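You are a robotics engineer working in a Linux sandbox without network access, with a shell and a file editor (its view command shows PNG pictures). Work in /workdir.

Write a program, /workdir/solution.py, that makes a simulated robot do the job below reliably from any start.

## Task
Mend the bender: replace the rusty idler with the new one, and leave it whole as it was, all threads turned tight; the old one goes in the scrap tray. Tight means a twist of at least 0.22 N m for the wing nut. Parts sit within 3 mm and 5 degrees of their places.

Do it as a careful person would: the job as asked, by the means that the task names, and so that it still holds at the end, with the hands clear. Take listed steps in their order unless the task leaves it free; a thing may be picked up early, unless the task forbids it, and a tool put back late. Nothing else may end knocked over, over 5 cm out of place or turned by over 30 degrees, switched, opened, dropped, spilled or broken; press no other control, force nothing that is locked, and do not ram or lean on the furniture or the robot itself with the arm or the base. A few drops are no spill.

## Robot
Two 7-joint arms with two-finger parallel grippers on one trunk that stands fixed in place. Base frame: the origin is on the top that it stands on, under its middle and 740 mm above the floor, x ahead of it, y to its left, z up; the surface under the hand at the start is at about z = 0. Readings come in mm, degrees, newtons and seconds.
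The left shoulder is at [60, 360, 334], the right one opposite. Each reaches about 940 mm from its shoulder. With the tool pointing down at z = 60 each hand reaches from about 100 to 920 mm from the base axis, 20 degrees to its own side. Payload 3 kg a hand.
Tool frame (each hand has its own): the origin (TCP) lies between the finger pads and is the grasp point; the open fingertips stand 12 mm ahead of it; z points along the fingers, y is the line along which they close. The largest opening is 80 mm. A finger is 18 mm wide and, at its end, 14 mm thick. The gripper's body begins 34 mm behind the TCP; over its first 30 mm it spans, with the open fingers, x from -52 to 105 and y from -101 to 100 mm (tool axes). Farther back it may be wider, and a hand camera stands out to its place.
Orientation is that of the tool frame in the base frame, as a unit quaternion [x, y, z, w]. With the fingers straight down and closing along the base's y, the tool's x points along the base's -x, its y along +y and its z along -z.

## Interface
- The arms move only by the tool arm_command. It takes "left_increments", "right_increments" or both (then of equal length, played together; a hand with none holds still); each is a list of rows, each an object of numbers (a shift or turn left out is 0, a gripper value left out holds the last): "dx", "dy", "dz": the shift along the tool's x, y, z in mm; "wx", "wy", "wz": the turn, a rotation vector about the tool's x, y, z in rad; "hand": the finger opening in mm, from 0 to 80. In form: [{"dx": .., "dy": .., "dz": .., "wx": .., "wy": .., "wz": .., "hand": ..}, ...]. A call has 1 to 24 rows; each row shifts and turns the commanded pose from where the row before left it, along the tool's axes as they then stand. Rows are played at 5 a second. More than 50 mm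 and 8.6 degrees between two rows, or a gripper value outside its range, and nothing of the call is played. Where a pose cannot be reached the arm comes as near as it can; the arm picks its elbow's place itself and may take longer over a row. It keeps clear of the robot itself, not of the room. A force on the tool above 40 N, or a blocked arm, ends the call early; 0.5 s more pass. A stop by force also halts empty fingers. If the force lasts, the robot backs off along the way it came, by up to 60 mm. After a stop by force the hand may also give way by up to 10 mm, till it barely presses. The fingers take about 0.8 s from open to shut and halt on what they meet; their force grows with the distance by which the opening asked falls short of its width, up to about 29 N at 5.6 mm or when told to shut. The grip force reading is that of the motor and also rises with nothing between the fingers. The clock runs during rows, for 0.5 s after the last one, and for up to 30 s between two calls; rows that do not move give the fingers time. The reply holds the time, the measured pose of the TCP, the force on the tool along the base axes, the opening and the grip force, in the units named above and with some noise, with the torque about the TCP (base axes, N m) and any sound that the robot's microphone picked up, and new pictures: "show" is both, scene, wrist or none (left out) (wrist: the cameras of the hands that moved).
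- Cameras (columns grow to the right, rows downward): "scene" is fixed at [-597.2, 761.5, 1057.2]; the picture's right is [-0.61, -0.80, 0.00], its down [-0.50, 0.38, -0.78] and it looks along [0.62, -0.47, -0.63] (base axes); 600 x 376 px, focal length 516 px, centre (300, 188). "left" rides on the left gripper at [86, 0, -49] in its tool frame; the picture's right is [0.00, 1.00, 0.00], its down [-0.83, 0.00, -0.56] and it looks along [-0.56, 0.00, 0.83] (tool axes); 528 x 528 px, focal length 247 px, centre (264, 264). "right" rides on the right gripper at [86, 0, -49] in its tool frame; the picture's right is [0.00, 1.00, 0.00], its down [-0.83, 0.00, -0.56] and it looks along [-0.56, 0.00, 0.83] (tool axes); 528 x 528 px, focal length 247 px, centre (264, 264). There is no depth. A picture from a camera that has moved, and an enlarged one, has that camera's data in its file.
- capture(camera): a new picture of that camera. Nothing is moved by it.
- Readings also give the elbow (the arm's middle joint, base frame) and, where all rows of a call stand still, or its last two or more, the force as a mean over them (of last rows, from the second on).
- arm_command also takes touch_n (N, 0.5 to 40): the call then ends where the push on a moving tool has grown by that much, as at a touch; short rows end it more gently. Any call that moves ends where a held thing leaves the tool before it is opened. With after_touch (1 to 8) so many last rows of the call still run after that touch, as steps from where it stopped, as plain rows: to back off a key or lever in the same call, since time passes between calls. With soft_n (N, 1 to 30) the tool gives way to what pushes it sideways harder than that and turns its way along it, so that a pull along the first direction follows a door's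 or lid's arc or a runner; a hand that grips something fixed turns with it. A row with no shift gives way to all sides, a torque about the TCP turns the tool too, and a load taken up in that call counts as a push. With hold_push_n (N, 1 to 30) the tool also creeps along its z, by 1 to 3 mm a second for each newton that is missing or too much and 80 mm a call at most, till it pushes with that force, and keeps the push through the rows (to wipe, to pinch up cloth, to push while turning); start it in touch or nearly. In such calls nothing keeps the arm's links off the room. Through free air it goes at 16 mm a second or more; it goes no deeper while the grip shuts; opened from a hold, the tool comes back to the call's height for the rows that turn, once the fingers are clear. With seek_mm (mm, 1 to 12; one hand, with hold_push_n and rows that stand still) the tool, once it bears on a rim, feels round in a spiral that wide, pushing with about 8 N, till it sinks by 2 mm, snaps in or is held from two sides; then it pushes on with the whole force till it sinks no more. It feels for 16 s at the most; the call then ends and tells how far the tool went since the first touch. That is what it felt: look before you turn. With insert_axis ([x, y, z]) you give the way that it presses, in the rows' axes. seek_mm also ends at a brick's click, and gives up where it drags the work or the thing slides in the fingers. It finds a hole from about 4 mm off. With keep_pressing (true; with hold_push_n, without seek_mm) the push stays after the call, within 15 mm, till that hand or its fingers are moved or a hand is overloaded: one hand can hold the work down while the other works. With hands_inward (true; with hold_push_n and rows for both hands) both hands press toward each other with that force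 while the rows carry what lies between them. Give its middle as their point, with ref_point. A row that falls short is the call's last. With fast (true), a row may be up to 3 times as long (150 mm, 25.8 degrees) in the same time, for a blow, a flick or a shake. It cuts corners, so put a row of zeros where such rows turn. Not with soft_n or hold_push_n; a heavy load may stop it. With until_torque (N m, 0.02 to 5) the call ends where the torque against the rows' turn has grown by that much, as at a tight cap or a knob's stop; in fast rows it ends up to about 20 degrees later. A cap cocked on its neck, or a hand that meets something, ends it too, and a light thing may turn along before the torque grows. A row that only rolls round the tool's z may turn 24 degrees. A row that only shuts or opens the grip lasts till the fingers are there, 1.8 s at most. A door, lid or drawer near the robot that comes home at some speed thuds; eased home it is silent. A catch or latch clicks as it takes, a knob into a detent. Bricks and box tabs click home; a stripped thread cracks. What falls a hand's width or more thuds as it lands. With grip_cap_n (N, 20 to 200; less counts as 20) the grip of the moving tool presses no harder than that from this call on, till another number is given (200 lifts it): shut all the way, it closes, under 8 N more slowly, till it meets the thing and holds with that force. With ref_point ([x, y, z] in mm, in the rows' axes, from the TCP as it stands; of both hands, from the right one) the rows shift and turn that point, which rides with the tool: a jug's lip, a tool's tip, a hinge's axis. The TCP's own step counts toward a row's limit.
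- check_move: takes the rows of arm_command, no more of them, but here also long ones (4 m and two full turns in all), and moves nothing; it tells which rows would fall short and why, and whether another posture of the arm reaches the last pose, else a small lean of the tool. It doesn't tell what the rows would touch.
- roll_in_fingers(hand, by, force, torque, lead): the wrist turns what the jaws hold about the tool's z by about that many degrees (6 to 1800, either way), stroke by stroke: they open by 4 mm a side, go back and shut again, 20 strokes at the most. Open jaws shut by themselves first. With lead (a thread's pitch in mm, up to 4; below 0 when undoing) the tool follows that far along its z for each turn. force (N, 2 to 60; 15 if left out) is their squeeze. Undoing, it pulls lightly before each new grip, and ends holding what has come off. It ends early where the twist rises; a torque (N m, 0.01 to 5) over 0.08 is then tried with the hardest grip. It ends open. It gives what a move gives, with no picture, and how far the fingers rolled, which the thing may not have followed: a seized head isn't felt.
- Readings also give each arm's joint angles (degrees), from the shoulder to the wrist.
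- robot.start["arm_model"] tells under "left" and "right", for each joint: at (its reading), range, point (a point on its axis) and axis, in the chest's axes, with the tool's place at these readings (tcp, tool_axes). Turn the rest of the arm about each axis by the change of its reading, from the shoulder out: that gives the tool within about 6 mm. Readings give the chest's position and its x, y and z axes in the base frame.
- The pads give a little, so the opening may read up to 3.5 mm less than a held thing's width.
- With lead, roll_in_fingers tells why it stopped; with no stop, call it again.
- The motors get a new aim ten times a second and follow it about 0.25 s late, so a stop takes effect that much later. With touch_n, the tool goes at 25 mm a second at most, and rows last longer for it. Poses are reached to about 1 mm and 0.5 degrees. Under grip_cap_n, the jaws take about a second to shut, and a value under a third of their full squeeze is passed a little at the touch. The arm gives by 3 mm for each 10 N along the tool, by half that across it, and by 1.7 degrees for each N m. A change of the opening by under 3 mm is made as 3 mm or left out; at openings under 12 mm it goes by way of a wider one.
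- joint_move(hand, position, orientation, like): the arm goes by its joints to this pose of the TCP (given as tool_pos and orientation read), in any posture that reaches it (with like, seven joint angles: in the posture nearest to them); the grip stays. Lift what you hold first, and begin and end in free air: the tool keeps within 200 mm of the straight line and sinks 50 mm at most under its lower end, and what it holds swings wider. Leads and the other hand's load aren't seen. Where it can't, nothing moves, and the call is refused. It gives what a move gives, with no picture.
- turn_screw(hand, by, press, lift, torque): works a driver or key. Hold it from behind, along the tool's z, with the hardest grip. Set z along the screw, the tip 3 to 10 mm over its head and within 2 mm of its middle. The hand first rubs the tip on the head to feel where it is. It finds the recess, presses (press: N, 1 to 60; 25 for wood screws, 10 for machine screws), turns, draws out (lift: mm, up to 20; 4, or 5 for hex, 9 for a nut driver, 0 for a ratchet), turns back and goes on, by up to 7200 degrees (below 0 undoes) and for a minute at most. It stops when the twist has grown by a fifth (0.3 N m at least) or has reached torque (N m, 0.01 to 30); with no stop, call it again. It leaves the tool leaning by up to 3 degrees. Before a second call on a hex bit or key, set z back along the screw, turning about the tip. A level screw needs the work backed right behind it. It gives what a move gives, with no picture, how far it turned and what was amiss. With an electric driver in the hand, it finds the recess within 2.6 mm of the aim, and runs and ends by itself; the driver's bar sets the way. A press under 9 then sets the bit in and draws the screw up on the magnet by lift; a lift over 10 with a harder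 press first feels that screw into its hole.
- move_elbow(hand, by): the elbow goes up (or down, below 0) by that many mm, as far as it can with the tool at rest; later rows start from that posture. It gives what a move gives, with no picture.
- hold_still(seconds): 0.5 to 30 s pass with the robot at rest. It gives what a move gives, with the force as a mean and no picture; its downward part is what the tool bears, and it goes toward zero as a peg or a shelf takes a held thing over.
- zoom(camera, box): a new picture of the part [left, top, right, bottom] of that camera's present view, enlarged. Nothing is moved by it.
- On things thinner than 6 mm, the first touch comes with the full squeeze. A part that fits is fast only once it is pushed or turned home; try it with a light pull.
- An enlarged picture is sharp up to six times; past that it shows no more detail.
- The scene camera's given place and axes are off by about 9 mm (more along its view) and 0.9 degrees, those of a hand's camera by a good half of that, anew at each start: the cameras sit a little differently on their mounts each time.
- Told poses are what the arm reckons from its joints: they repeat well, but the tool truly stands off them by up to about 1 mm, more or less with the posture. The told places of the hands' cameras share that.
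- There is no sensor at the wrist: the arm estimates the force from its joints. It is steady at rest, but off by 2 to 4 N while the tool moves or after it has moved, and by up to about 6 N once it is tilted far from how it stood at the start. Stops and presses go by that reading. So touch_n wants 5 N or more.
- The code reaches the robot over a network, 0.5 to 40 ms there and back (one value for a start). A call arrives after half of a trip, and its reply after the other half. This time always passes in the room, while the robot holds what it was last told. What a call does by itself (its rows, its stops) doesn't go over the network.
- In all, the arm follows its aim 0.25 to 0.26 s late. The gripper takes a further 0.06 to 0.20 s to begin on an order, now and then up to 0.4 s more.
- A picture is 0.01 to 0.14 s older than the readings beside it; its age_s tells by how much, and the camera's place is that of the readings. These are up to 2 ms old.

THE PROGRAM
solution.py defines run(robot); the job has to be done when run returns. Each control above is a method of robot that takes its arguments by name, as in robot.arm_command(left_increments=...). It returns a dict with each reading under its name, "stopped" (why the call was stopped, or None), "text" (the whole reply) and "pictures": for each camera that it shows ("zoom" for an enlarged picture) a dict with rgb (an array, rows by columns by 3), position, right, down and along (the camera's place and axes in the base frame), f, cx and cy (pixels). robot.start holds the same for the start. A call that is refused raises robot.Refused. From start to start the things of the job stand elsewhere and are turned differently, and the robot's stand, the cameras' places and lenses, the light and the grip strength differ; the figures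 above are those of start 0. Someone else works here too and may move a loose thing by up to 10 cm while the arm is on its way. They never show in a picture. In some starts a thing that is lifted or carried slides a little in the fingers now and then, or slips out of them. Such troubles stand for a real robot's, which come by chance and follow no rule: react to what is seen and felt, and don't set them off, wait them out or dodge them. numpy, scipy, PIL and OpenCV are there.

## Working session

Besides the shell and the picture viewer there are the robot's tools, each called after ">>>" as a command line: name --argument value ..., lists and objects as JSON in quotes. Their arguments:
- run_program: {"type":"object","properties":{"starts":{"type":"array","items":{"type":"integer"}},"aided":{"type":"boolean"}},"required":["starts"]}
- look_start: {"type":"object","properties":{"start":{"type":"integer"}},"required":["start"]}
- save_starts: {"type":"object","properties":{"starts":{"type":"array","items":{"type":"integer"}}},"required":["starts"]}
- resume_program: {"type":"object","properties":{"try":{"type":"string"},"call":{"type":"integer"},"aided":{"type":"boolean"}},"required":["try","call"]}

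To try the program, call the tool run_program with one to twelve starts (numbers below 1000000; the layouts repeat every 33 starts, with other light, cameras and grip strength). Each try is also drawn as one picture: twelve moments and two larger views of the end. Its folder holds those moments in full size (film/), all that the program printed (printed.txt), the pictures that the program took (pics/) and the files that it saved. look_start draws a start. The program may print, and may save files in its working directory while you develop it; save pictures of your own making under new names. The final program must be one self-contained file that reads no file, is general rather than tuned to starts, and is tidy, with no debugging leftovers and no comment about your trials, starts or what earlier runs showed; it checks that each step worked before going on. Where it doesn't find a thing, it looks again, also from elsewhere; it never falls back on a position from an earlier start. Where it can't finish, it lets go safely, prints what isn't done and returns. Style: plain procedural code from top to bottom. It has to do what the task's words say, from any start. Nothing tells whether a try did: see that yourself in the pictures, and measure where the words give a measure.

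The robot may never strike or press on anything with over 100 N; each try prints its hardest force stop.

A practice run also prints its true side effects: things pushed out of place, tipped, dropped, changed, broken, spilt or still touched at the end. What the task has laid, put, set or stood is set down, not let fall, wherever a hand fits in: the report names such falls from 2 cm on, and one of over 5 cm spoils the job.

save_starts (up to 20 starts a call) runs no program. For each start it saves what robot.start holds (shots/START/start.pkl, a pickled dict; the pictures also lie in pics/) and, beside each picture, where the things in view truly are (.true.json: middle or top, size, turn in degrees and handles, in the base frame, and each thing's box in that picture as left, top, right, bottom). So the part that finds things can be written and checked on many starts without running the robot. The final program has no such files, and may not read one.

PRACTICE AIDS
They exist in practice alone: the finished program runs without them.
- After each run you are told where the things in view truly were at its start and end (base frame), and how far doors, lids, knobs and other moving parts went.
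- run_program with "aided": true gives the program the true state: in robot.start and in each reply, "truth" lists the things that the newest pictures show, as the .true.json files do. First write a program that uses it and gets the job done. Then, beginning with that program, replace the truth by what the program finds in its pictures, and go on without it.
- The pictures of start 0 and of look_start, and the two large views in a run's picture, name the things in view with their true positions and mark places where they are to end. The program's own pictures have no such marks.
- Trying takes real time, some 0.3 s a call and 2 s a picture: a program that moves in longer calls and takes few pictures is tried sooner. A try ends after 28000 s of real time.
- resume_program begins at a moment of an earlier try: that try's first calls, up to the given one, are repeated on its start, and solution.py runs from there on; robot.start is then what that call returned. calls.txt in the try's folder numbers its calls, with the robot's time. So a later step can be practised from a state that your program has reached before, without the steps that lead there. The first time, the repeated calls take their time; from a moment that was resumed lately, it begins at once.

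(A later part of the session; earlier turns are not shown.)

```bash
cd /workdir && cat src/10_head.py src/20_motion.py
```

```text
"""Replace the rusty idler of the ring bender with the new one.

A pose of a hand is [x, y, z, yaw, tilt] of its pinch point, which lies a little ahead of the TCP.
At yaw 0 the hand's camera is on the -x side; a positive tilt raises the camera.
A place of a thing is [x, y, z, yaw, roll, lean]: where the foot of its axis is, the height it rests at,
and its turns about the upright, its own x and its own y. Units: mm, degrees, N.
"""
import re
from functools import cache
from itertools import islice, product, repeat

import cv2
import numpy as np
from scipy.ndimage import distance_transform_edt
from scipy.optimize import least_squares
from scipy.spatial import ConvexHull
from scipy.spatial.transform import Rotation

PINCH = 7.0
SHOULDERS = {"left": np.array([60.0, 360.0]), "right": np.array([60.0, -360.0])}
THREAD_PITCH = 1.25
LEAFLET_SLOPE, LEAFLET_GIVE = 0.57, 35
PLAIN_TILTS = (0, 10, -10, 20, -20)
REST_JOINTS = np.array([50, 8, 0, 108, 0, 64, -45])
ELBOW_SWIVEL = 37
OVERVIEWS = [(330, -120, 400, 0, 25), (330, 230, 400, 0, 25)]
RIGHT_ASIDE = np.array([330, -400, 330, 0, 0])
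SEARCH_SPOTS = [(300, -100), (200, 400), (50, 150), (300, 200), (400, -400), (50, -150)]
HUBS = {"right": [(250, 120), (340, -60)], "left": [(400, 380)]}
TALL, UNSEEN_HEIGHT, CLUTTER_HEIGHT = 900, 300, 22
MAP_ORIGIN, MAP_CELL, MAP_SIZE = np.array([-250.0, -700.0]), 2.0, (500, 780)


def disc(x, y, radius):
    angles = np.linspace(0, 2 * np.pi, 32, endpoint=False)
    return np.c_[x + radius * np.cos(angles), y + radius * np.sin(angles)]


def rect(x0, y0, x1, y1):
    return np.array([[x0, y0], [x1, y0], [x1, y1], [x0, y1]], float)


def prism(outline, *heights):
    """The corners of an outline at each of the heights."""
    return np.vstack([np.c_[outline, np.full(len(outline), z)] for z in heights])


# Shapes as the corners of convex solids, round each thing's own axis.
WING = prism([(7, 2), (15.5, 6), (19.3, 14), (18, 21), (15.5, 23), (12.5, 22), (7, 11)], -2, 2)[:, [0, 2, 1]]
PAINTED = [prism(rect(-60, -125, 60, 125), 0, 12), *(prism(disc(0, y, 9), 12, 47) for y in (-92, 92))]
FITTINGS = [*(prism(disc(0, y, 4), 47, 64) for y in (-92, 92)), *(prism(disc(-14, y, 6), 12, 58) for y in (-42, 42)),
            *(prism(disc(x, y, 8), 12, 19) for x in (-48, 48) for y in (-113, 113)),
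            prism(disc(16, 0, 20), 16, 46), prism(disc(16, 0, 7), 46, 90), prism(disc(16, 0, 3), 90, 102)]
SHAPES = {
    "bender": PAINTED + FITTINGS,
    "idler": [prism(disc(0, 0, 20), 0, 30)],
    "plate": [prism(rect(-42.5, -108, 14.5, 108), 0, 6), prism(disc(0, 0, 14), 6, 20)],
    "nut": [prism(disc(0, 0, 8), 0, 11), WING, WING * [-1, 1, 1]],
    "crank": [prism(disc(0, 0, 13), 0, 24), prism(rect(0, -8, 89, 8), 12, 18),
              np.vstack([prism(disc(78, 0, 7), 18, 68), prism(disc(78, 0, 10.5), 28, 60)])],
    "cap": [prism(disc(0, 0, 11), 0, 12), prism(disc(0, 0, 13), 12, 19)],
    "tray": [prism(rect(-60, -80, 60, 80), 0, 4), *(prism(rect(-60, y, 60, y + 4), 0, 30) for y in (-80, 76)),
             *(prism(rect(x, -80, x + 4, 80), 0, 30) for x in (-60, 56))],
    "leaflet": [prism(rect(LEAFLET_SLOPE * z - 97, -half, 97, half), z, z + 15)
                for z in range(0, 265, 15) for half in [max(210, 165 + 0.3 * z)]],
}
# The pale parts of the robot that stand on the bench.
TRUNK = [prism(disc(0, 0, 52), 0, 70), prism(rect(-30, -26, 80, 26), 70, 122),
         *(solid for x, y in SHOULDERS.values() for solid in (prism(disc(x, y, 80), 0, 150), prism(rect(x - 155, y - 96, x + 10, y + 96), 0, 20)))]
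# The mouths of holes: x, y, z, radius, and whether they open upward (1) or downward (-1).
HOLES = {"idler": [(0, 0, 30, 6, 1), (0, 0, 0, 6, -1)], "nut": [(0, 0, 11, 4, 1), (0, 0, 0, 4, -1)], "cap": [(0, 0, 0, 3, -1)],
         "plate": [(0, 0, 20, 7, 1), *((x, side * y, 3, radius, 1) for x, y, radius in ((-16, 92, 4), (-30, 42, 6)) for side in (-1, 1))]}
ROUND = ("idler", "cap")
BORES = {"idler": 6, "nut": 4}
# The rolls and leans at which a part comes to rest on a flat top, the upright one first.
RESTS = {"cap": [(0, 0), (81, 0), (180, 0)], "idler": [(0, 0), (89, 0)], "nut": [(0, 0), (89, 0), (119, 0)],
         "crank": [(0, 8), (89, 0), (-89, 0)], "plate": [(0, 0)]}
COLOURS = {"bender": "teal", "plate": "teal", "idler": "steel", "rusty idler": "rust", "nut": "steel", "crank": "black",
           "cap": "red", "tray": "warm", "leaflet": "print"}
GREYS = ("steel", "black")
SHRINK = 1 / 3
# The spacing of the points at which a thing's outline is compared with a picture.
GRAINS = {"bender": 3, "plate": 1.5, "idler": 1.4, "nut": 0.8, "crank": 1.4, "cap": 1, "tray": 3, "leaflet": 5}
# How each part is held: height of the pinch over its foot, opening before the grip, width in the grip,
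# straight lift that frees it, the hand's steepest tilt, and its yaws against the part's own (None for a round part).
HOLDS = {
    "cap": dict(height=7, opening=54, width=24.4, lift=25, steepest=40, turns=(None,)),
    "crank": dict(height=10, opening=54, width=25.9, lift=45, steepest=10, turns=(0,)),
    "nut": dict(height=12, opening=52, width=15.8, lift=20, steepest=40, turns=(-15, 0, 15)),
    "plate": dict(height=17, opening=50, width=26.7, lift=65, steepest=40, turns=(90, 270)),
    "idler": dict(height=15, opening=60, width=39.8, lift=55, steepest=60, turns=(None,)),
}
# Changes to these holds for a part that stands awkwardly. The pinch may stop short of the part's axis,
# or lie aside of it, so that the fingers draw the part over as they shut.
SPARE_HOLDS = {
    "cap": [dict(opening=36), dict(opening=36, height=12)],
    "crank": [dict(opening=38), dict(opening=38, height=17)],
    "nut": [dict(opening=28), dict(opening=50, height=17, width=38.4, turns=(90,))],
    "plate": [dict(opening=38, turns=range(0, 360, 30))],
    "idler": [dict(opening=50 + 2 * abs(aside), height=height, short=short, aside=aside)
              for short, aside in ((0, 0), (7, 0), (7, -14), (7, 14), (11.5, 0)) for height in (15, 20, 24)],
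}
# How far over its seat a part may lie on its pins, and a gap short of any at which it would hang there.
HANGS = {"cap": (5,), "crank": (0, 23), "nut": (8, 4, 0), "plate": (0, 14), "idler": (0,)}
SEATED_GAPS = {"cap": 8, "crank": 12, "plate": 6, "idler": 9}
# The slope from which a part that is let go settles on its foot, and where one that has fallen over can be pinched.
SETTLES = {"cap": 36, "crank": 20, "nut": 35, "idler": 36, "plate": 45}
PINCH_POINTS = {"cap": [(0, 0, 10)], "crank": [(78, 0, 45), (0, 0, 12)], "nut": [(0, 0, 12)], "idler": [(0, 0, 15)],
                "plate": [(0, 0, 17), (-14, 60, 3), (-14, -60, 3)]}
# The hand and wrist as boxes in the tool's axes: x from, x to, half width in y, z from, z to.
HAND_BOXES = [(-20, 20, 102, -70, -34), (-28, 28, 102, -112, -70), (-52, -27, 16, -85, -47),
              (70, 106, 13, -86, -52), (28, 70, 13, -100, -70), (-38, 38, 95, -142, -107),
              (-46, 46, 20, -165, -104), (-52, 52, 22, -290, -165), (-22, 22, 52, -290, -165),
              (-40, 40, 40, -290, -165)]

state = {}
places = {}
seats = {}


class Setback(Exception):
    """A step did not work out; the message tells which."""


# ---------------------------------------------------------------- moving a hand

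def wrap(angle, period=360):
    return (angle + period / 2) % period - period / 2


def turned(points, yaw):
    """Points in the plane, turned about the origin."""
    c, s = np.cos(np.radians(yaw)), np.sin(np.radians(yaw))
    return np.asarray(points, float) @ np.array([[c, s], [-s, c]])


def tool_axes(pose):
    return Rotation.from_euler("ZY", [pose[3], 180 + pose[4]], degrees=True).as_matrix()


def shifted(pose, x=0, y=0, z=0, yaw=0):
    """A pose or a place, moved and turned about the upright."""
    return np.r_[pose[:4] + np.array([x, y, z, yaw]), pose[4:]]


def reading(hand, name):
    return np.array(state["reply"][f"{hand}_{name}"], float)


def tool_frame(hand):
    return reading(hand, "tool_pos"), Rotation.from_quat(reading(hand, "orientation")).as_matrix()


def here(hand):
    """The measured pose; its yaw counts on through whole turns, as the wrist does."""
    tcp, axes = tool_frame(hand)
    yaw = np.degrees(np.arctan2(-axes[0, 1], axes[1, 1]))
    state["yaw"][hand] += wrap(yaw - state["yaw"][hand])
    return np.r_[tcp + PINCH * axes[:, 2], state["yaw"][hand], np.degrees(np.arctan2(axes[2, 0], -axes[2, 2]))]


def subdivide(start, way, mm, degrees):
    poses = []
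    for goal in way:
        change = goal - start
        count = max(1, np.linalg.norm(change[:3]) / mm, np.linalg.norm(change[3:]) / degrees)
        poses += list(np.linspace(start, goal, int(np.ceil(count)) + 1)[1:])
        start = goal
    return poses


def rows_through(frame, poses):
    """Increments that lead from a tool frame through the poses."""
    tcp, axes = frame
    rows = []
    for pose in poses:
        next_axes = tool_axes(pose)
        next_tcp = pose[:3] - PINCH * next_axes[:, 2]
        step = np.r_[axes.T @ (next_tcp - tcp), Rotation.from_matrix(axes.T @ next_axes).as_rotvec()]
        rows.append(dict(zip(("dx", "dy", "dz", "wx", "wy", "wz"), step.tolist())))
        tcp, axes = next_tcp, next_axes
    return rows


def play(hand, rows, **options):
    """Play the rows, less than half a turn a call; returns why they were stopped, or None."""
    count = int(2.95 / max(0.134, *(abs(row.get("wz", 0)) for row in rows)))
    for first in range(0, len(rows), count):
        state["reply"] = state["robot"].arm_command(**{f"{hand}_increments": rows[first:first + count]}, **options)
        state["last sound"] = [state["last sound"], *re.findall(r"heard: (.*)", state["reply"]["text"])][-1]
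        here(hand)
        if state["reply"]["stopped"]:
            return state["reply"]["stopped"]
    return None


def move(hand, *way, mm=40, degrees=7.8, **options):
    """Go through the poses, after levelling a hand that hangs askew."""
    (tcp, axes), start = tool_frame(hand), here(hand)
    askew = Rotation.from_matrix(axes.T @ tool_axes(start)).as_rotvec()
    count = int(np.linalg.norm(askew) / 0.05)
    rows = [dict(zip(("wx", "wy", "wz"), (askew / max(count, 1)).tolist()))] * count
    rows += rows_through((tcp, tool_axes(start) if count else axes), subdivide(start, way, mm, degrees))
    return play(hand, rows, **options)


def shut(hand):
    play(hand, [{"hand": 0}])
    return float(reading(hand, "width"))


def spread(hand, opening):
    """Open the fingers; the small step after it lets an arm that was strained settle."""
    play(hand, [{"hand": opening}, {"dz": -0.2}])


def first_short(hand, poses):
    """Index of the first of these poses that the arm would not reach, or None."""
    text = state["robot"].check_move(**{f"{hand}_increments": rows_through(tool_frame(hand), poses)})["text"]
    if "every row" not in text: log('      chk', poses[-1], text[29:110])
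    return None if "every row" in text else int(re.search(r"row (\d+)", text).group(1)) - 1


def follow(hand, way):
    """Go along a way through free air and make sure of having arrived."""
    stopped = move(hand, *way)
    for _ in range(2):
        error = here(hand) - way[-1]
        if stopped or np.abs(error).max() > 20 or (np.abs(error[:3]).max() < 1.5 and np.abs(error[3:]).max() < 1):
            break
        stopped = move(hand, way[-1])
    check_held()
    if stopped or np.abs(here(hand) - way[-1]).max() > 4:
        raise Setback(f"the {hand} hand did not get through: {stopped or 'out of reach'}")


# ---------------------------------------------------------------- keeping clear of things

def kind_of(name):
    return name.split()[-1]


def placed(points, place):
    return np.c_[turned(points[:, :2], place[3]), points[:, 2]] + place[:3]


def map_points(heights):
    """The points of all cells of the map, at these heights."""
    flat = MAP_ORIGIN + MAP_CELL * np.moveaxis(np.indices(MAP_SIZE), 0, 2)
    return np.dstack([flat, np.broadcast_to(heights, MAP_SIZE)])


def frame_of(name, place):
    """Origin and axes of a thing at a place."""
    axes = Rotation.from_euler("ZXY", place[3:], degrees=True).as_matrix()
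    return place[:3] - [0, 0, (np.vstack(SHAPES[kind_of(name)]) @ axes[2]).min()], axes


def solids_of(name, place):
    origin, axes = frame_of(name, place)
    return [origin + solid @ axes.T for solid in SHAPES[kind_of(name)]]


def standing(name, x, y, z=0, yaw=0):
    """The place of a part that stands loose on a flat top."""
    return np.array([x, y, z, yaw, *RESTS[kind_of(name)][0]], float)


def is_upright(name):
    return not places[name][4] and places[name][5] in (0, RESTS[kind_of(name)][0][1])


def fills(kind, points):
    """Which of the points, in a thing's own axes, lie within it."""
    hulls = [np.unique(ConvexHull(solid).equations.round(5), axis=0) for solid in SHAPES[kind]]
    return np.any([np.all([points @ face[:3] + face[3] < 0.05 for face in hull], axis=0) for hull in hulls], axis=0)


@cache
def body_points(kind):
    """Points all through a part, in its own axes."""
    corners = np.vstack(SHAPES[kind])
    spans = [np.linspace(low, high, int((high - low) / 8) + 2) for low, high in zip(corners.min(axis=0), corners.max(axis=0))]
    grid = np.stack(np.meshgrid(*spans), -1).reshape(-1, 3)
    return np.vstack([corners, grid[fills(kind, grid)]])


def cells_of(outline):
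    """The convex hull of points in the plane, in sixteenths of the map's cells."""
    return cv2.convexHull(np.round((outline - MAP_ORIGIN)[:, ::-1] / MAP_CELL * 16).astype(np.int32, order="C"))


def height_map(without=(), margin=4, kept=False, arm_bases=103):
    """How high the bench and all that stands on it reach, each thing widened by a margin.

    With kept, the spots that are kept free for parts count as taken. arm_bases is the radius that the arms keep from these.
    """
    prisms = [(disc(0, 0, 50), 70), (rect(-250, -24, 26, 24), TALL), (rect(state["bench end"], -700, 750, 860), TALL)]
    for x, y in SHOULDERS.values():
        prisms += [(rect(x - 155, y - 96, x + 10, y + 96), 20), (disc(x, y, arm_bases - margin / 2), 138),
                   (disc(x, y, 62 - margin), TALL)]
    for name, place in [*places.items(), *(state["kept"].items() if kept else ())]:
        if name not in without:
            prisms += [(solid[:, :2], solid[:, 2].max()) for solid in solids_of(name, place)]
    heights = np.full(MAP_SIZE, 0 if "leaflet" in places else UNSEEN_HEIGHT, np.float32)
    for outline, top in sorted(prisms, key=lambda pair: pair[1]):
        cv2.fillConvexPoly(heights, cells_of(outline), float(top), shift=4)
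    heights[state["clutter"] & (heights == 0) & ("clutter" not in without)] = CLUTTER_HEIGHT
    size = 2 * int(margin / MAP_CELL) + 1
    return cv2.dilate(heights, cv2.getStructuringElement(cv2.MORPH_ELLIPSE, (size, size)))


def tight_map(name, give, arm_bases):
    """The height map for getting at a part with nothing to spare; the light leaflet counts as lower by `give`."""
    firm, whole = (height_map(without=left_out, margin=2, arm_bases=arm_bases) for left_out in ([name, "leaflet"], [name]))
    return np.maximum(firm, whole - give)


def height_at(heights, points):
    cells = np.round((points[..., :2] - MAP_ORIGIN) / MAP_CELL).astype(int)
    return heights[cells[..., 0].clip(0, MAP_SIZE[0] - 1), cells[..., 1].clip(0, MAP_SIZE[1] - 1)]


def hand_points(opening):
    """Points on the hand's surface, from the pinch point, in the tool's axes."""
    boxes = [(x0, x1, -half, half, z0, z1) for x0, x1, half, z0, z1 in HAND_BOXES]
    for thickness, z0, z1 in ((14, -10, 12), (30, -34, -20)):
        inner, outer = opening / 2, opening / 2 + thickness
        boxes += [(-9, 9, inner, outer, z0, z1), (-9, 9, -outer, -inner, z0, z1)]
    points = []
    for box in boxes:
        spacing = 9 if box[5] > -100 else 25
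        spans = [np.linspace(a, b, int(np.ceil((b - a) / spacing)) + 1) for a, b in zip(box[::2], box[1::2])]
        grid = np.stack(np.meshgrid(*spans), -1).reshape(-1, 3)
        points.append(grid[(grid[:, 2] == box[5]) | (grid[:, 0] == box[0]) | (grid[:, 0] == box[1])])
    return np.vstack(points) - [0, 0, PINCH]


def load_points(name, place, pose):
    """Points on a part at a place, as a hand at this pose holds it."""
    origin, axes = frame_of(name, place)
    return (origin + body_points(kind_of(name)) @ axes.T - pose[:3]) @ tool_axes(pose)


def clearance(heights, points, poses):
    """The least gap between the points of a hand at these poses and what lies beneath them."""
    gaps = []
    for pose in poses:
        spots = pose[:3] + points @ tool_axes(pose).T
        gaps.append((spots[:, 2] - height_at(heights, spots)).min())
    return min(gaps)


def backed_off(pose, lift):
    """The two poses by which a hand leaves a spot: straight up, then, if it is empty, back along the tool."""
    if state["held"]:
        return [shifted(pose, z=lift if pose[2] > state["held"]["height"] + 14 else 16)] * 2
    raised = shifted(pose, z=lift)
    return [raised, shifted(raised, *(-max(95 - lift, 0) * tool_axes(pose)[:, 2]))]


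def crossings(hand, goal):
    """Ways between two poses in free air that rise over all that lies between, the low and direct ones first.

    A part is carried as low as it can be. The roundabout ways lead over a hub, where the hand turns upright.
    """
    start, (heights, points) = here(hand), load_and_hand()
    for end in (start, goal):
        points = points[height_at(heights, end[:3] + points @ tool_axes(end).T) < TALL]
    for level, hub in product((0, 190, 330), (None, (start[:2] + goal[:2]) / 2, *HUBS[hand])):
        corners = [] if hub is None else [np.r_[hub, max(start[2], goal[2]), pose[3], 0] for pose in (start, goal)]
        stride = max(1, len(subdivide(start, [*corners, goal], 30, 15)) / 16)
        way = np.array([start, *subdivide(start, [*corners, goal], 30 * stride, 15 * stride)])
        floors = [max(pose[2] + 12 - clearance(heights, points, [pose]) for pose in [first, *subdivide(first, [last], 12, 6)])
                  for first, last in zip(way, way[1:])]
        way[1:-1, 2] *= not state["held"]
        way[:, 2] = np.max([way[:, 2], [level, *floors], [*floors, level], [level] * len(way)], axis=0)
        if max(floors) < 430:
            yield [*way, goal]


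def load_and_hand(margin=10):
    """The height map, with the low things that are not known by name, and the points that count in crossing it."""
    grip, clutter = state["held"], CLUTTER_HEIGHT * (state["room"] < margin + 6)
    heights = np.maximum(height_map(without=[grip["name"]] if grip else [], margin=margin), clutter)
    return heights, np.vstack([hand_points(80), *([grip["load"]] if grip else [])])


def way_to(hand, goal, then=()):
    """A way that the arm can go to a pose in free air, from which the poses of `then` are in reach; or None."""
    short_at_goal = 0
    for way in crossings(hand, goal):
        poses = subdivide(here(hand), [*way, *then], 400, 50)
        short = first_short(hand, poses) if len(poses) <= 24 else 0
        if short is None:
            return way
        short_at_goal += short >= len(poses) - len(then) - 1
        if short_at_goal == 4:
            break
    return None


def travel(hand, goal, then=()):
    way = way_to(hand, goal, then)
    if way:
        follow(hand, way)
    return bool(way)


def frame_at(hand, joints):
    """Place and axes of the tool at these joint angles."""
    model = state["robot"].start["arm_model"][hand]
    axes, offset = np.eye(3), np.zeros(3)
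    for angle, angle_at, point, axis in zip(joints, model["at"], np.array(model["point"]), np.array(model["axis"])):
        turn = Rotation.from_rotvec(axis / np.linalg.norm(axis) * np.radians(angle - angle_at)).as_matrix()
        offset, axes = offset + axes @ (point - turn @ point), axes @ turn
    return axes @ model["tcp"] + offset + state["robot"].start["chest position"], axes @ np.array(model["tool_axes"]).T


def upright(hand, joints):
    """These joint angles with the wrist set so that the hand points straight down, and the hand's pose there."""
    wrist = least_squares(lambda angles: frame_at(hand, [*joints[:4], *angles, joints[6]])[1][:2, 2], joints[4:6]).x
    joints = [float(angle) for angle in (*joints[:4], *wrist, joints[6])]
    tcp, axes = frame_at(hand, joints)
    yaw = np.degrees(np.arctan2(-axes[0, 1], axes[1, 1]))
    return joints, np.r_[tcp - [0, 0, PINCH], easy_yaw(hand, tcp) + wrap(yaw - easy_yaw(hand, tcp)), 0]


def move_joints(hand, frame, joints):
    """Go by the joints to a tool frame, in the posture nearest to these angles. True unless it is refused."""
    try:
        state["reply"] = state["robot"].joint_move(hand=hand, position=frame[0].tolist(), like=np.array(joints).tolist(),
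                                                   orientation=Rotation.from_matrix(frame[1]).as_quat().tolist())
    except state["robot"].Refused:
        log('posture refused', np.array(joints), __import__('sys').exc_info()[1])
        return False
    check_held()
    if state["reply"]["stopped"]:
        raise Setback(f"the {hand} arm did not get through: {state['reply']['stopped']}")
    return True


def take_posture(hand, joints, margin=24):
    """Change the arm's posture, if the hand stays clear on the way. True if done.

    It goes in short stages, since a long move by the joints may swing wide.
    """
    (heights, points), stages = load_and_hand(margin), np.linspace(reading(hand, "joint angles"), joints, 16)[1:]
    for tcp, axes in (frame_at(hand, stage) for stage in stages):
        spots = tcp + points @ axes.T
        if (spots[:, 2] - height_at(heights, spots)).min() < margin / 2:
            log('posture unsafe', hand, np.array(joints))
            return False
    for stage in stages[2::3]:
        stage[1] = np.copysign(max(abs(stage[1]), 7), stage[1])
        done = move_joints(hand, frame_at(hand, stage), stage)
        log('   stage', '%.1f' % state["reply"]["time"], stage, reading(hand, "joint angles") - stage)
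    state["yaw"][hand] = easy_yaw(hand, reading(hand, "tool_pos"))
    rep(hand, 'posture')
    return done


def swing_elbow(swivel):
    """Swing the right elbow, step by step with the hand at rest, until the third joint is near this angle."""
    frame = tool_frame("right")
    for _ in range(12):
        joints = reading("right", "joint angles")
        nudged = np.array([np.r_[tcp, 200 * axes.ravel()] for tcp, axes in
                           (frame_at("right", angles) for angles in (joints, *(joints + 0.01 * np.eye(7))))])
        slack, error = np.linalg.svd((nudged[1:] - nudged[0]).T)[2][-1], swivel - joints[2]
        if abs(error) < 6 or abs(slack[2]) < 0.15:
            return
        step = slack * np.clip(error / slack[2], -22, 22)
        if not move_joints("right", frame, joints + step) or abs(swivel - reading("right", "joint angles")[2]) > abs(error) - 1:
            return
        rep('right', ' swing')


def unfold():
    """Lift the right hand by shoulder and elbow alone, for when its wrist can go no farther."""
    joints = reading("right", "joint angles")
    joints[4:6] = np.clip(joints[4:6], [-155, -27], 155)
    options = [joints + [0, lean, 0, fold, 0, 0, 0] for lean in range(-45, 46, 15) for fold in (0, -20, -40)]
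    options.sort(key=lambda option: np.linalg.norm((frame_at("right", option)[0] - [330, 0, 380]) * [1, 0.3, 2]))
    return any(take_posture("right", option, margin=4) for option in options[:10])


def untwist():
    """Over many moves the right arm winds itself up: ease its wrist and raise its elbow, or else unwind it at its rest."""
    if reading("right", "joint angles")[5] < -15:
        travel("right", here("right") * [1, 1, 1, 1, 0])
    if abs(reading("right", "joint angles")[2]) > (45 if state["held"] else 20):
        swing_elbow(0)
    (rest, pose), joints = upright("right", REST_JOINTS), reading("right", "joint angles")
    if (abs(joints[2]) > 85 or abs(joints[4]) > 110) and (travel("right", pose) or unfold()):
        rep('right', 'untwist')
        turn, lean = reading("right", "joint angles")[:2]
        if abs(turn - rest[0]) > 40:
            take_posture("right", upright("right", [turn, np.copysign(rest[1], lean), REST_JOINTS[0] - turn, *rest[3:]])[0])
        take_posture("right", rest)


def stand_aside(spot):
    """Park the left arm upright and outward, with the slim side of its shoulder to the spot."""
    towards = min(bearing("left", spot), 25)
    joints, pose = upright("left", [-towards, 12 if towards < -44 else -12, towards - 46, 118, 0, 66, 0])
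    if np.abs(reading("left", "joint angles") - joints).max() > 16:
        if here("right")[1] > 150:
            travel("right", RIGHT_ASIDE)
        if not travel("left", pose):
            raise Setback("the left arm cannot be put out of the way")
        take_posture("left", joints, margin=10)
```

```bash
cd /workdir && cat src/40_handle.py
```

```text
# ---------------------------------------------------------------- choosing grips and spots

def bearing(hand, spot):
    """Direction of a spot from a hand's shoulder."""
    return np.degrees(np.arctan2(*(spot[:2] - SHOULDERS[hand])[::-1]))


def easy_yaw(hand, spot):
    """The yaw at which the last joint stands in the middle of its range."""
    return bearing(hand, spot) + (45 if hand == "right" else -45)


def can_wind(hand, spot, yaw, tilt):
    """Whether the wrist can give a hand this yaw; tilted, it can be wound farther clockwise."""
    return (-200 if tilt > 25 and hand == "right" else -150) <= yaw - easy_yaw(hand, spot) <= 150


def arm_span(hand, pose):
    """Distance from the shoulder to the wrist."""
    return np.linalg.norm(pose[:3] - 217 * tool_axes(pose)[:, 2] - np.r_[SHOULDERS[hand], 334])


def grips_for(name, hand, tilts, changes=({},)):
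    """Grips on an upright part: its hold, with each of the changes to it, at each tilt and turn of the hand."""
    holds = [{"name": name, "hand": hand, "short": 0, "aside": 0, **HOLDS[kind_of(name)], **change} for change in changes]
    return [dict(hold, tilt=tilt, turn=turn) for hold in holds for tilt in tilts for turn in hold["turns"] if tilt <= hold["steepest"]]


def pose_at(grip, place, yaw):
    """The pose of a grip on its part at a place."""
    origin, axes = frame_of(grip["name"], place)
    pose = np.r_[origin + grip["height"] * axes[:, 2], yaw, grip["tilt"] + place[5]]
    return shifted(pose, *turned([grip["short"] * np.sign(grip["tilt"]), grip["aside"]], yaw))


def has_failed(pose, within=10):
    """Whether a pose like this one, with its yaw within so many degrees, has given trouble in this step."""
    return any(np.all(np.abs(pose - other) < [20, 20, 20, within, 3]) for other in state["failed poses"])


def is_open(hand, pose, heights, points, lift):
    """Whether the hand has room at a pose and on its way out, and the pose has not given trouble before."""
    way = [pose, *backed_off(pose, lift)]
    return not has_failed(pose) and all(300 < arm_span(hand, stop) < 802 for stop in way) and clearance(heights, points, way) > 0


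def poses_at(grip, place, heights):
    """Poses of a grip on its part at a place that clear all else, the easiest first."""
    middle = easy_yaw(grip["hand"], place)
    if grip["turn"] is None:
        yaws = middle + np.arange(-198, 151, 3)
    else:
        period = 180 if kind_of(grip["name"]) == "nut" else 360
        yaws = middle + wrap(place[3] + grip["turn"] - middle, period) + period * np.array([-1, 0, 1])
    points = hand_points(grip["opening"])
    rated = []
    for yaw in yaws:
        pose = pose_at(grip, place, yaw)
        if can_wind(grip["hand"], place, yaw, grip["tilt"]) and is_open(grip["hand"], pose, heights[0], points, grip["lift"]):
            roomy = [clearance(wider, points, [pose]) > 0 for wider in heights[1:]]
            rated.append((abs(yaw - middle) - 60 * sum(roomy) + 3 * max(325 - arm_span(grip["hand"], pose), 0), pose))
    return [pose for _, pose in sorted(rated, key=lambda pair: pair[0])]


def height_maps(name, give=0):
    """Height maps for handling a part, with ever more room to spare."""
    return [tight_map(name, give, 100), *(height_map(without=[name], margin=margin) for margin in (6, 14))]


def in_reach(hand, pose, lift):
    raised, hover = backed_off(pose, lift)
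    return bool(way_to(hand, hover, then=[raised, pose]))


def free_spots(name):
    """Places on the bare bench for a part, the handiest for the right arm first."""
    taken, tight = (np.maximum(height_map(without=[name], margin=margin, kept=True), state["room"] < margin / 2) > 0
                    for margin in (12, 28))
    cramped = height_map(without=[name], margin=116) > 50
    yaws = {"plate": (0, 90, 180, 270), "crank": (0, 45, 90, -45)}.get(kind_of(name), (0,))
    rated = []
    for yaw in yaws:
        origin = standing(name, 0, 0, 0, yaw)
        footprint = placed(body_points(kind_of(name)), origin)
        for x, y in product(range(150, 511, 15), range(-510, 451, 15)):
            spot = shifted(origin, x, y)
            reach, finger_room = np.linalg.norm(spot[:2] - SHOULDERS["right"]), height_at(state["room"], spot)
            if 305 < reach < 760 and finger_room > 30 and y > state["bench side"] + 85 and not height_at(taken, spot[:3] + footprint).any():
                crowding = sum(max(130 - np.linalg.norm(spot[:2] - place[:2]), 0)
                               for other, place in [*places.items(), *state["kept"].items()] if other != name and place[2] < 5)
                awkward = reach > 720 or finger_room < 48 or height_at(tight, spot[:3] + footprint).any()
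                rated.append((np.linalg.norm(spot[:2] - places["bender"][:2] - [130, -150]) + 2 * max(340 - reach, 0)
                              + crowding + 150 * height_at(cramped, spot) + 1000 * awkward, spot))
    return [spot for _, spot in sorted(rated, key=lambda pair: pair[0])]


def put_poses(grip, targets, heights):
    """Pairs of a target and a pose for it; a nut may face any way there."""
    any_way = kind_of(grip["name"]) == "nut"
    for target in targets:
        for pose in poses_at(dict(grip, turn=None if any_way else grip["turn"], aside=0), target, heights)[:2]:
            yield (np.r_[target[:3], pose[3] - grip["turn"], 0, 0] if any_way else target), pose


def choose_grip(name, targets, grips, give=0):
    """The first of the grips that serves both where the part is and at one of the targets, the roomy ones first."""
    heights = height_maps(name, give)
    for tight, grip in product((False, True), grips):
        sources = poses_at(grip, places[name], heights if tight else heights[1:])
        pose = next((pose for pose in sources[:12] if in_reach(grip["hand"], pose, grip["lift"])), None)
        if pose is None:
            continue
        goals = islice(put_poses(grip, targets, heights), 6)
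        if not targets or any(in_reach(grip["hand"], goal, grip["lift"]) for _, goal in goals):
            return dict(grip, pose=pose)
    return None


# ---------------------------------------------------------------- taking and putting

def descend(hand, pose, force=8, mm=3):
    """Go gently down to a pose; returns how far above it the hand came to bear on something."""
    for _ in range(3):
        if not guarded(hand, pose, mm=mm, touch_n=force):
            break
        lowest = here(hand)[2]
        guarded(hand, shifted(here(hand), z=-1.5), mm=1)
        if here(hand)[2] > lowest - 0.7:
            break
    return here(hand)[2] - pose[2]


def guarded(hand, *way, **options):
    """A move with a part in the fingers: the part has to be there afterwards."""
    stopped = move(hand, *way, **options)
    check_held()
    return stopped


def check_held():
    """Make sure that the held part is in the fingers as it was taken. Low over its seat, they may have caught a pin instead."""
    grip = state["held"]
    if grip and abs(reading(grip["hand"], "width") - grip["width"]) > 3:
        name, width, pose = grip["name"], shut(grip["hand"]), here(grip["hand"])
        at_pins = np.linalg.norm(pose[:2] - seats[name][:2]) < 15 and pose[2] < 112
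        state["held"] = dict(grip, width=width) if width > 3 and not (at_pins and width < 15) else None
        state["astray"].add(name)
        state["failed poses"].clear()
        state["ruled out"].clear()
        places[name] = np.r_[pose[:2], 0, places[name][3:]]
        raise Setback(f"the {name} slipped {'in' if state['held'] else 'out of'} the fingers")


def approach(hand, pose, lift):
    """Go to the spot from which a pose is reached; a pose that gives trouble on the way is not tried again.

    A hand that is wound far clockwise and tilted has its wrist nearly straight; with the elbow leaning out it does not flip over.
    """
    raised, hover = backed_off(pose, lift)
    state["failed poses"].append(pose)
    arrived = travel(hand, hover, then=[raised, pose])
    state["failed poses"].pop()
    if arrived and hand == "right" and pose[3] < easy_yaw(hand, pose) - 150:
        swing_elbow(ELBOW_SWIVEL)
    return arrived


def reach_down(hand, pose, lift):
    state["failed poses"].append(pose)
    follow(hand, [shifted(pose, z=lift)])
    stopped = move(hand, shifted(pose, z=10), touch_n=12) or move(hand, pose, touch_n=12)
    if stopped and here(hand)[2] > pose[2] + 4:
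        raise Setback("the fingers met something on the way down")
    follow(hand, [shifted(here(hand), z=1) if stopped else pose])
    state["failed poses"].pop()


def take(grip):
    """Close the fingers on a part, after a last look at it if it stands loose."""
    name, hand, pose = grip["name"], grip["hand"], grip["pose"]
    if not approach(hand, pose, grip["lift"]):
        raise Setback(f"no way leads to the {name}")
    spread(hand, grip["opening"])
    if not is_seated(name) and is_upright(name):
        offset = pose[:2] - places[name][:2]
        turn = look_again(hand, name)[3]
        pose = np.r_[places[name][:2] + turned(offset, turn), pose[2], pose[3] + turn, pose[4]]
    reach_down(hand, pose, grip["lift"])
    width = shut(hand)
    if width < 3 or abs(width - (grip["width"] or width)) > 2:
        state["failed poses"] += [pose] * (width > 3)
        miss(name, f"the fingers did not close on the {name}")
    load = load_points(name, places[name], shifted(pose, *turned([0, -grip["aside"]], pose[3])))
    state["held"] = dict(grip, width=width, load=load)
    state["parked"].discard(name)
    rep(hand, 'took ' + name)


def lift_out():
    grip = state["held"]
    hand = grip["hand"]
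    raised, _ = backed_off(here(hand), grip["lift"])
    if guarded(hand, shifted(here(hand), z=14), mm=2) or guarded(hand, raised, mm=8):
        raise Setback(f"the {grip['name']} does not come free")
    rep(hand, ' lifted')


def carry_to(goals):
    """Carry the held part to just above the first of the (place, pose) pairs that a way leads to."""
    grip = state["held"]
    untwist()
    for place, pose in islice(goals, 12):
        if approach(grip["hand"], pose, grip["lift"]):
            return place, pose
    raise Setback(f"no way leads to a place for the {grip['name']}")


def goals_for(targets):
    return put_poses(state["held"], targets, height_maps(state["held"]["name"]))


def let_go(place):
    grip = state["held"]
    places[grip["name"]], state["held"] = place, None
    play(grip["hand"], [{"hand": grip["opening"]}])
    follow(grip["hand"], backed_off(here(grip["hand"]), grip["lift"]))


def set_down(goals):
    """Stand the held part on the bench or in the tray, at one of the (place, pose) pairs."""
    hand, name = state["held"]["hand"], state["held"]["name"]
    place, pose = carry_to(goals)
    guarded(hand, shifted(pose, z=min(here(hand)[2] - pose[2], 18)), touch_n=12)
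    gap = descend(hand, shifted(pose, z=-8), force=6, mm=1.5) - 8
    rep(hand, 'set %s gap %.1f' % (name, gap))
    if gap > 18:
        state["failed poses"].append(pose)
        raise Setback(f"something lies under the {name}")
    state["parked"].add(name)
    let_go(np.r_[place[:2] + here(hand)[:2] - pose[:2], place[2:]])


def seek(hand, push=10, radius=4):
    """Feel round for the pin under the held part."""
    down = tool_frame(hand)[1].T @ [0, 0, -1]
    play(hand, [{}] * 4, hold_push_n=push, seek_mm=radius, insert_axis=down.tolist())
    rep(hand, ' seek')
    check_held()


def wiggle(hand, swing):
    """Turn the held part to and fro, ever wider, until it sinks."""
    start = here(hand)
    for yaw in np.array([0.3, -0.3, 0.6, -0.6, 1, -1, 0]) * swing:
        for pose in subdivide(here(hand), [np.r_[here(hand)[:3], start[3] + yaw, start[4]]], 1, 8):
            guarded(hand, np.r_[here(hand)[:3], pose[3:]], degrees=min(swing / 3, 3))
            if here(hand)[2] < start[2] - 1.2:
                return


def slide_on(seat):
    """Lower the held part over its pins to its seat; where it hangs, feel for them and wiggle it."""
    hand, kind = state["held"]["hand"], kind_of(state["held"]["name"])
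    _, pose = carry_to(goals_for([seat]))
    swings = {"plate": [3, 6, 12], "crank": [12, 25, 48]}.get(kind, [])
    for attempt in range(7):
        gap = descend(hand, np.r_[here(hand)[:2] if attempt else pose[:2], pose[2] - 4, here(hand)[3:]]) - 4
        rep(hand, 'slide %s gap %.1f' % (kind, gap))
        if gap < SEATED_GAPS[kind]:
            return
        if attempt % 2 == 0 and swings:
            wiggle(hand, swings.pop(0))
            rep(hand, ' wiggled')
        else:
            seek(hand)
    raise Setback(f"the {state['held']['name']} does not go onto its seat")


def press_home():
    """Push the held cap down until it snaps."""
    for _ in range(12):
        guarded("right", shifted(here("right"), z=-2), mm=1)
        rep('right', ' press')
        if "snap" in state["last sound"]:
            return
        if state["reply"]["stopped"] or reading("right", "wrist_force")[2] > 38:
            break
    raise Setback("the cap does not snap on")


def loose_poses(name):
    """Poses that pinch a part in any attitude, each with the best few tilts at which to put it down.

    First come those that leave it so nearly upright that it settles on its foot; the others leave it on its side.
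    """
    kind, (origin, axes) = kind_of(name), frame_of(name, places[name])
    pointer = axes[:, 2] if abs(axes[2, 2]) < 0.9 else axes[:, 0]
    ends = np.arange(-30, 56, 5)
    ups = np.array([tool_axes([0, 0, 0, 0, end])[2] for end in ends])
    rated = []
    for (rank, point), turn in product(enumerate(PINCH_POINTS[kind]), range(0, 360, 15)):
        spot = origin + axes @ point
        off_easy = wrap(np.degrees(np.arctan2(pointer[1], pointer[0])) + turn - easy_yaw("right", spot) + 25) - 25
        for tilt in range(-35, 56, 15 if turn % 90 else 5):
            pose = np.r_[spot, easy_yaw("right", spot) + off_easy, tilt]
            if not can_wind("right", spot, *pose[3:]):
                continue
            rises = np.clip(ups @ (axes[:, 2] @ tool_axes(pose)), -1, 1)
            slopes = np.degrees(np.arccos(np.abs(rises) if kind == "idler" else rises))
            costs = np.where(slopes < SETTLES[kind], slopes, 60 + np.abs(slopes - 90) / 2) + 0.05 * np.abs(ends - tilt)
            cost = max(costs.min(), 12) + 0.1 * abs(tilt - 10) + 0.03 * abs(off_easy) + 8 * rank + 30 * bool(turn % 90)
            rated.append((cost, pose, ends[costs.argsort()[:np.count_nonzero(costs < costs.min() + 25):2]]))
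    return [entry[1:] for entry in sorted(rated, key=lambda entry: entry[0])]


def loose_grips(name):
    """Grips on a part in any attitude for which the hand has room, at last also among the clutter."""
    maps = [height_map(without=left_out, margin=2) for left_out in ([name], [name, "clutter"])]
    for heights, (pinch, ends) in product(maps, loose_poses(name)):
        for spare, raised in product((16, 8), (0, 3, 6, 9)):
            pose = shifted(pinch, z=raised)
            x, y, z = load_points(name, places[name], pose).T
            opening = min(2 * np.abs(y[(np.abs(x) < 13) & (z < 8)]).max(initial=0) + spare, 81)
            fits = spare < opening <= 80 and z[np.abs(x) < 55].min() > -36
            if fits and is_open("right", pose, heights, hand_points(opening), 30):
                yield dict(name=name, hand="right", pose=pose, opening=opening, width=None, height=0, aside=0, lift=30, ends=ends)
                break


def loose_goals(tilts):
    """Roomy spots on the bare bench, with their poses at one of the tilts, for the held part however it is held."""
    grip = state["held"]
    name, hand, points = grip["name"], grip["hand"], np.vstack([hand_points(grip["opening"]), grip["load"]])
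    spots = free_spots(name)
    for tilt, margin in product(tilts, (50, 16, 6)):
        heights = np.maximum(height_map(without=[name], margin=margin), CLUTTER_HEIGHT * (state["room"] < margin))
        for spot, turn in product(spots[::len(spots) // 60 + 1], (0, -50, 50, -100, -140) if tilt > -10 else (100, 50, 140, -140)):
            pose = np.r_[spot[:3], easy_yaw(hand, spot) + turn, tilt]
            pose[2] = 1 - (points @ tool_axes(pose)[2]).min()
            if np.linalg.norm(spot[:2] - places[name][:2]) > 40 and is_open(hand, pose, heights, points, 16):
                yield spot, pose


def stand_up(name):
    """Take a part however it lies, tilt it towards its foot as far as the hand can, and put it down. False if no grip reaches it."""
    grip = next((grip for grip in islice(loose_grips(name), 40) if in_reach("right", grip["pose"], grip["lift"])), None)
    if grip:
        log('upend', name, grip["pose"], 'end', grip["ends"], 'opening %.0f' % grip["opening"])
        take(grip)
        lift_out()
        state["astray"].add(name)
        set_down(loose_goals(grip["ends"]))
    return bool(grip)


# ---------------------------------------------------------------- the wing nuts

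def nut_grip(name, tilt):
    return grips_for(name, "right", [tilt])[0]


def clear_yaws(name):
    """Stretches of yaw (tilt, low, high) in which the hand clears everything at a nut, the best first.

    A tilted hand may have its camera turned away from the shoulder; the wrist manages that best wound clockwise.
    In the last of them the hand passes the light leaflet with nothing to spare.
    """
    seat, points, stretches = seats[name], hand_points(HOLDS["nut"]["opening"]), []
    for give, (tilt, least, most) in product((0, LEAFLET_GIVE), ((0, -140, 140), (16, -140, 140), (32, -224, 110))):
        heights, yaws = tight_map(name, give, 103), easy_yaw("right", seat) + np.arange(least, most + 1, 2)
        poses = [pose_at(nut_grip(name, tilt), seat, yaw) for yaw in yaws]
        clear = [clearance(heights, points, [pose]) > 0 and arm_span("right", pose) > 315 for pose in poses]
        edges = np.flatnonzero(np.diff(np.r_[0, clear, 0])).reshape(-1, 2)
        spans = [yaws[first:last] for first, last in edges if last - first > 25]
        found = [(tilt, max(span[0], span.mean() - 84), min(span[-1], span.mean() + 84)) for span in spans]
        stretches += sorted(found, key=lambda stretch: stretch[1] - stretch[2])
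    return stretches


def come_to_nut(grip, place, swing):
    """Bring the hand above a nut's place, at the high end of its swing; returns the pose there, or None."""
    pose = pose_at(grip, place, swing[2] - 6)
    untwist()
    return pose if not has_failed(pose, 3) and approach("right", pose, grip["lift"]) else None


def narrow_swing(name, yaw):
    """Give up an end of the hand's swing at a nut if the hand has just fallen short of it."""
    swing, short = state["swing"][name], yaw - here("right")[3]
    if abs(short) > 3:
        swing[2 if short > 0 else 1] -= np.sign(short) * min(abs(short) + 2, swing[2] - swing[1] - 46)


def stroke_to(name, yaw, **options):
    """Turn the held nut to a yaw of the hand, following its thread."""
    start, nut, swing = here("right"), places[name], state["swing"][name]
    rise = (yaw - start[3]) / 360 * THREAD_PITCH
    stopped = move("right", np.r_[start[:2], start[2] + rise, yaw, swing[0]], **options)
    reached = here("right")[3]
    nut[2:4] += (reached - start[3]) * np.array([THREAD_PITCH / 360, 1])
    if not stopped:
        narrow_swing(name, yaw)
    rep('right', 'stroke %.0f %.1f' % (reached - start[3], nut[2]))
    return stopped


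def next_hold(wings, start, end):
    """The yaw nearest to `start` at which the fingers can take the hub between the wings, or the wing tips."""
    for yaw in np.linspace(start, end, int(abs(end - start)) + 1)[:-10]:
        if not 20 < abs(wrap(wings - yaw, 180)) < 80:
            return yaw
    return start


def grasp_nut(name, start, end):
    """Swing the open hand back for a stroke from yaw `start` to `end`, and shut it. True if it has the hub.

    The width tells how the wings stand: pads that shut beside the hub push them to within 21 degrees.
    """
    nut, tilt = places[name], state["swing"][name][0]
    pose = pose_at(nut_grip(name, tilt), nut, next_hold(nut[3], start, end))
    pace = dict(degrees=7) if tilt > 20 else dict(degrees=12 if tilt else 20, fast=True)
    if move("right", shifted((here("right") + pose) / 2, z=2), pose, **pace):
        raise Setback(f"the hand met something at the {name}")
    narrow_swing(name, pose[3])
    pose[3] = here("right")[3]
    if np.abs(here("right") - pose).max() > 1:
        move("right", pose)
    width = shut("right")
    if width < 12:
        miss(name, f"the {name} is not between the fingers")
    slant = wrap(nut[3] - here("right")[3], 180)
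    expected = (0, 21) if width < 18 else (70, 90) if width > 35 else (21, 70)
    nut[2:4] += (np.copysign(np.clip(abs(slant), *expected), slant) - slant) * np.array([THREAD_PITCH / 360, 1])
    rep('right', '  grasp %.0f' % slant)
    return width < 18


def comes_off():
    """Pull lightly at the held nut: a free one follows, one on its thread does not."""
    start = here("right")
    move("right", shifted(start, z=4), mm=2)
    free = here("right")[2] - start[2] > 2.2 and reading("right", "width") > 12
    rep('right', '  pull %.1f' % (here("right")[2] - start[2]))
    if not free:
        move("right", shifted(here("right"), z=-4), mm=2)
    return free


def reach_nut(name):
    """Bring the open hand down round a nut on its stud, leaning as little as leaves it room to swing."""
    for (tilt, low, high), less in product(clear_yaws(name), (0, 6, 12)):
        grip, swing = nut_grip(name, tilt), [tilt, low, high - less]
        pose = come_to_nut(grip, places[name], swing)
        if pose is not None:
            state["swing"][name] = swing
            log('range', np.array(swing))
            spread("right", grip["opening"])
            reach_down("right", pose, grip["lift"])
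            return
    raise Setback(f"the hand has no room to turn the {name}")


def unscrew(name):
    """Undo a wing nut stroke by stroke, until it is free in the fingers."""
    swing, nut, seat = state["swing"][name], places[name], seats[name]
    for _ in range(90):
        by_hub = grasp_nut(name, swing[1], swing[2])
        stroke_to(name, swing[2])
        if by_hub and nut[2] > seat[2] + 6 and comes_off():
            grip, yaw = nut_grip(name, swing[0]), here("right")[3]
            state["held"] = dict(grip, turn=wrap(yaw - nut[3], 180), load=load_points(name, nut, pose_at(grip, nut, yaw)))
            return
        spread("right", HOLDS["nut"]["opening"])
        if nut[2] > seat[2] + 11:
            break
    raise Setback(f"the {name} does not come off")


def start_thread(name):
    """Set the held nut on its stud and turn it until the thread has caught it."""
    (tilt, low, _), tip, turn = state["swing"][name], shifted(seats[name], z=8), state["held"]["turn"]
    pose = come_to_nut(state["held"], tip, state["swing"][name])
    if pose is None:
        raise Setback(f"no way leads to the stud of the {name}")
    for attempt in range(4):
        gap = descend("right", np.r_[here("right")[:2] if attempt else pose[:2], pose[2] - 4, pose[3:]], force=6, mm=1.5) - 4
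        rep('right', 'nut on gap %.1f' % gap)
        if attempt:
            seek("right", push=8, radius=3)
        start = here("right")
        guarded("right", np.r_[start[:2], start[2] - 0.5, max(low, start[3] - 120), tilt])
        rep('right', ' turned')
        guarded("right", shifted(here("right"), z=1.5))
        if not comes_off():
            stroke = here("right")[3] - start[3]
            places[name] = np.r_[tip[:2], tip[2] - 0.5 + stroke / 360 * THREAD_PITCH, here("right")[3] - turn, 0, 0]
            state["held"] = None
            return
        guarded("right", np.r_[here("right")[:2], pose[2] + 6, pose[3:]])
    raise Setback(f"the {name} does not catch its thread")


def tighten(name):
    """Run a nut down its thread and twist it home; the twist is read as the drop in torque on letting go."""
    swing, nut, seat, hold = state["swing"][name], places[name], seats[name], HOLDS["nut"]
    wanted = 0.4
    for _ in range(90):
        spread("right", hold["opening"])
        by_hub = grasp_nut(name, swing[2], swing[1])
        if nut[2] > seat[2] + 1.6 and not stroke_to(name, swing[1], until_torque=0.8):
            continue
        if stroke_to(name, swing[1], degrees=4, until_torque=0.4 if by_hub else 0.25):
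            stroke_to(name, max(here("right")[3] - (8 if by_hub else 3), swing[1]), degrees=2)
        nut[2] = max(nut[2], seat[2])
        loaded = reading("right", "torque")[2]
        play("right", [{"hand": hold["opening"]}])
        twist = loaded - reading("right", "torque")[2]
        log('   twist %.2f' % twist, by_hub)
        if twist > wanted:
            if swing[0] > 20:
                move("right", np.r_[here("right")[:3] + [0, 0, 2], swing[2] - 6, swing[0]], degrees=7)
            follow("right", backed_off(here("right"), hold["lift"]))
            return
        if twist > 0.12:
            wanted = max(wanted - 0.04, 0.28)
            nut[3] = here("right")[3] + 25 if by_hub else nut[3]
    raise Setback(f"the {name} does not come tight")
```

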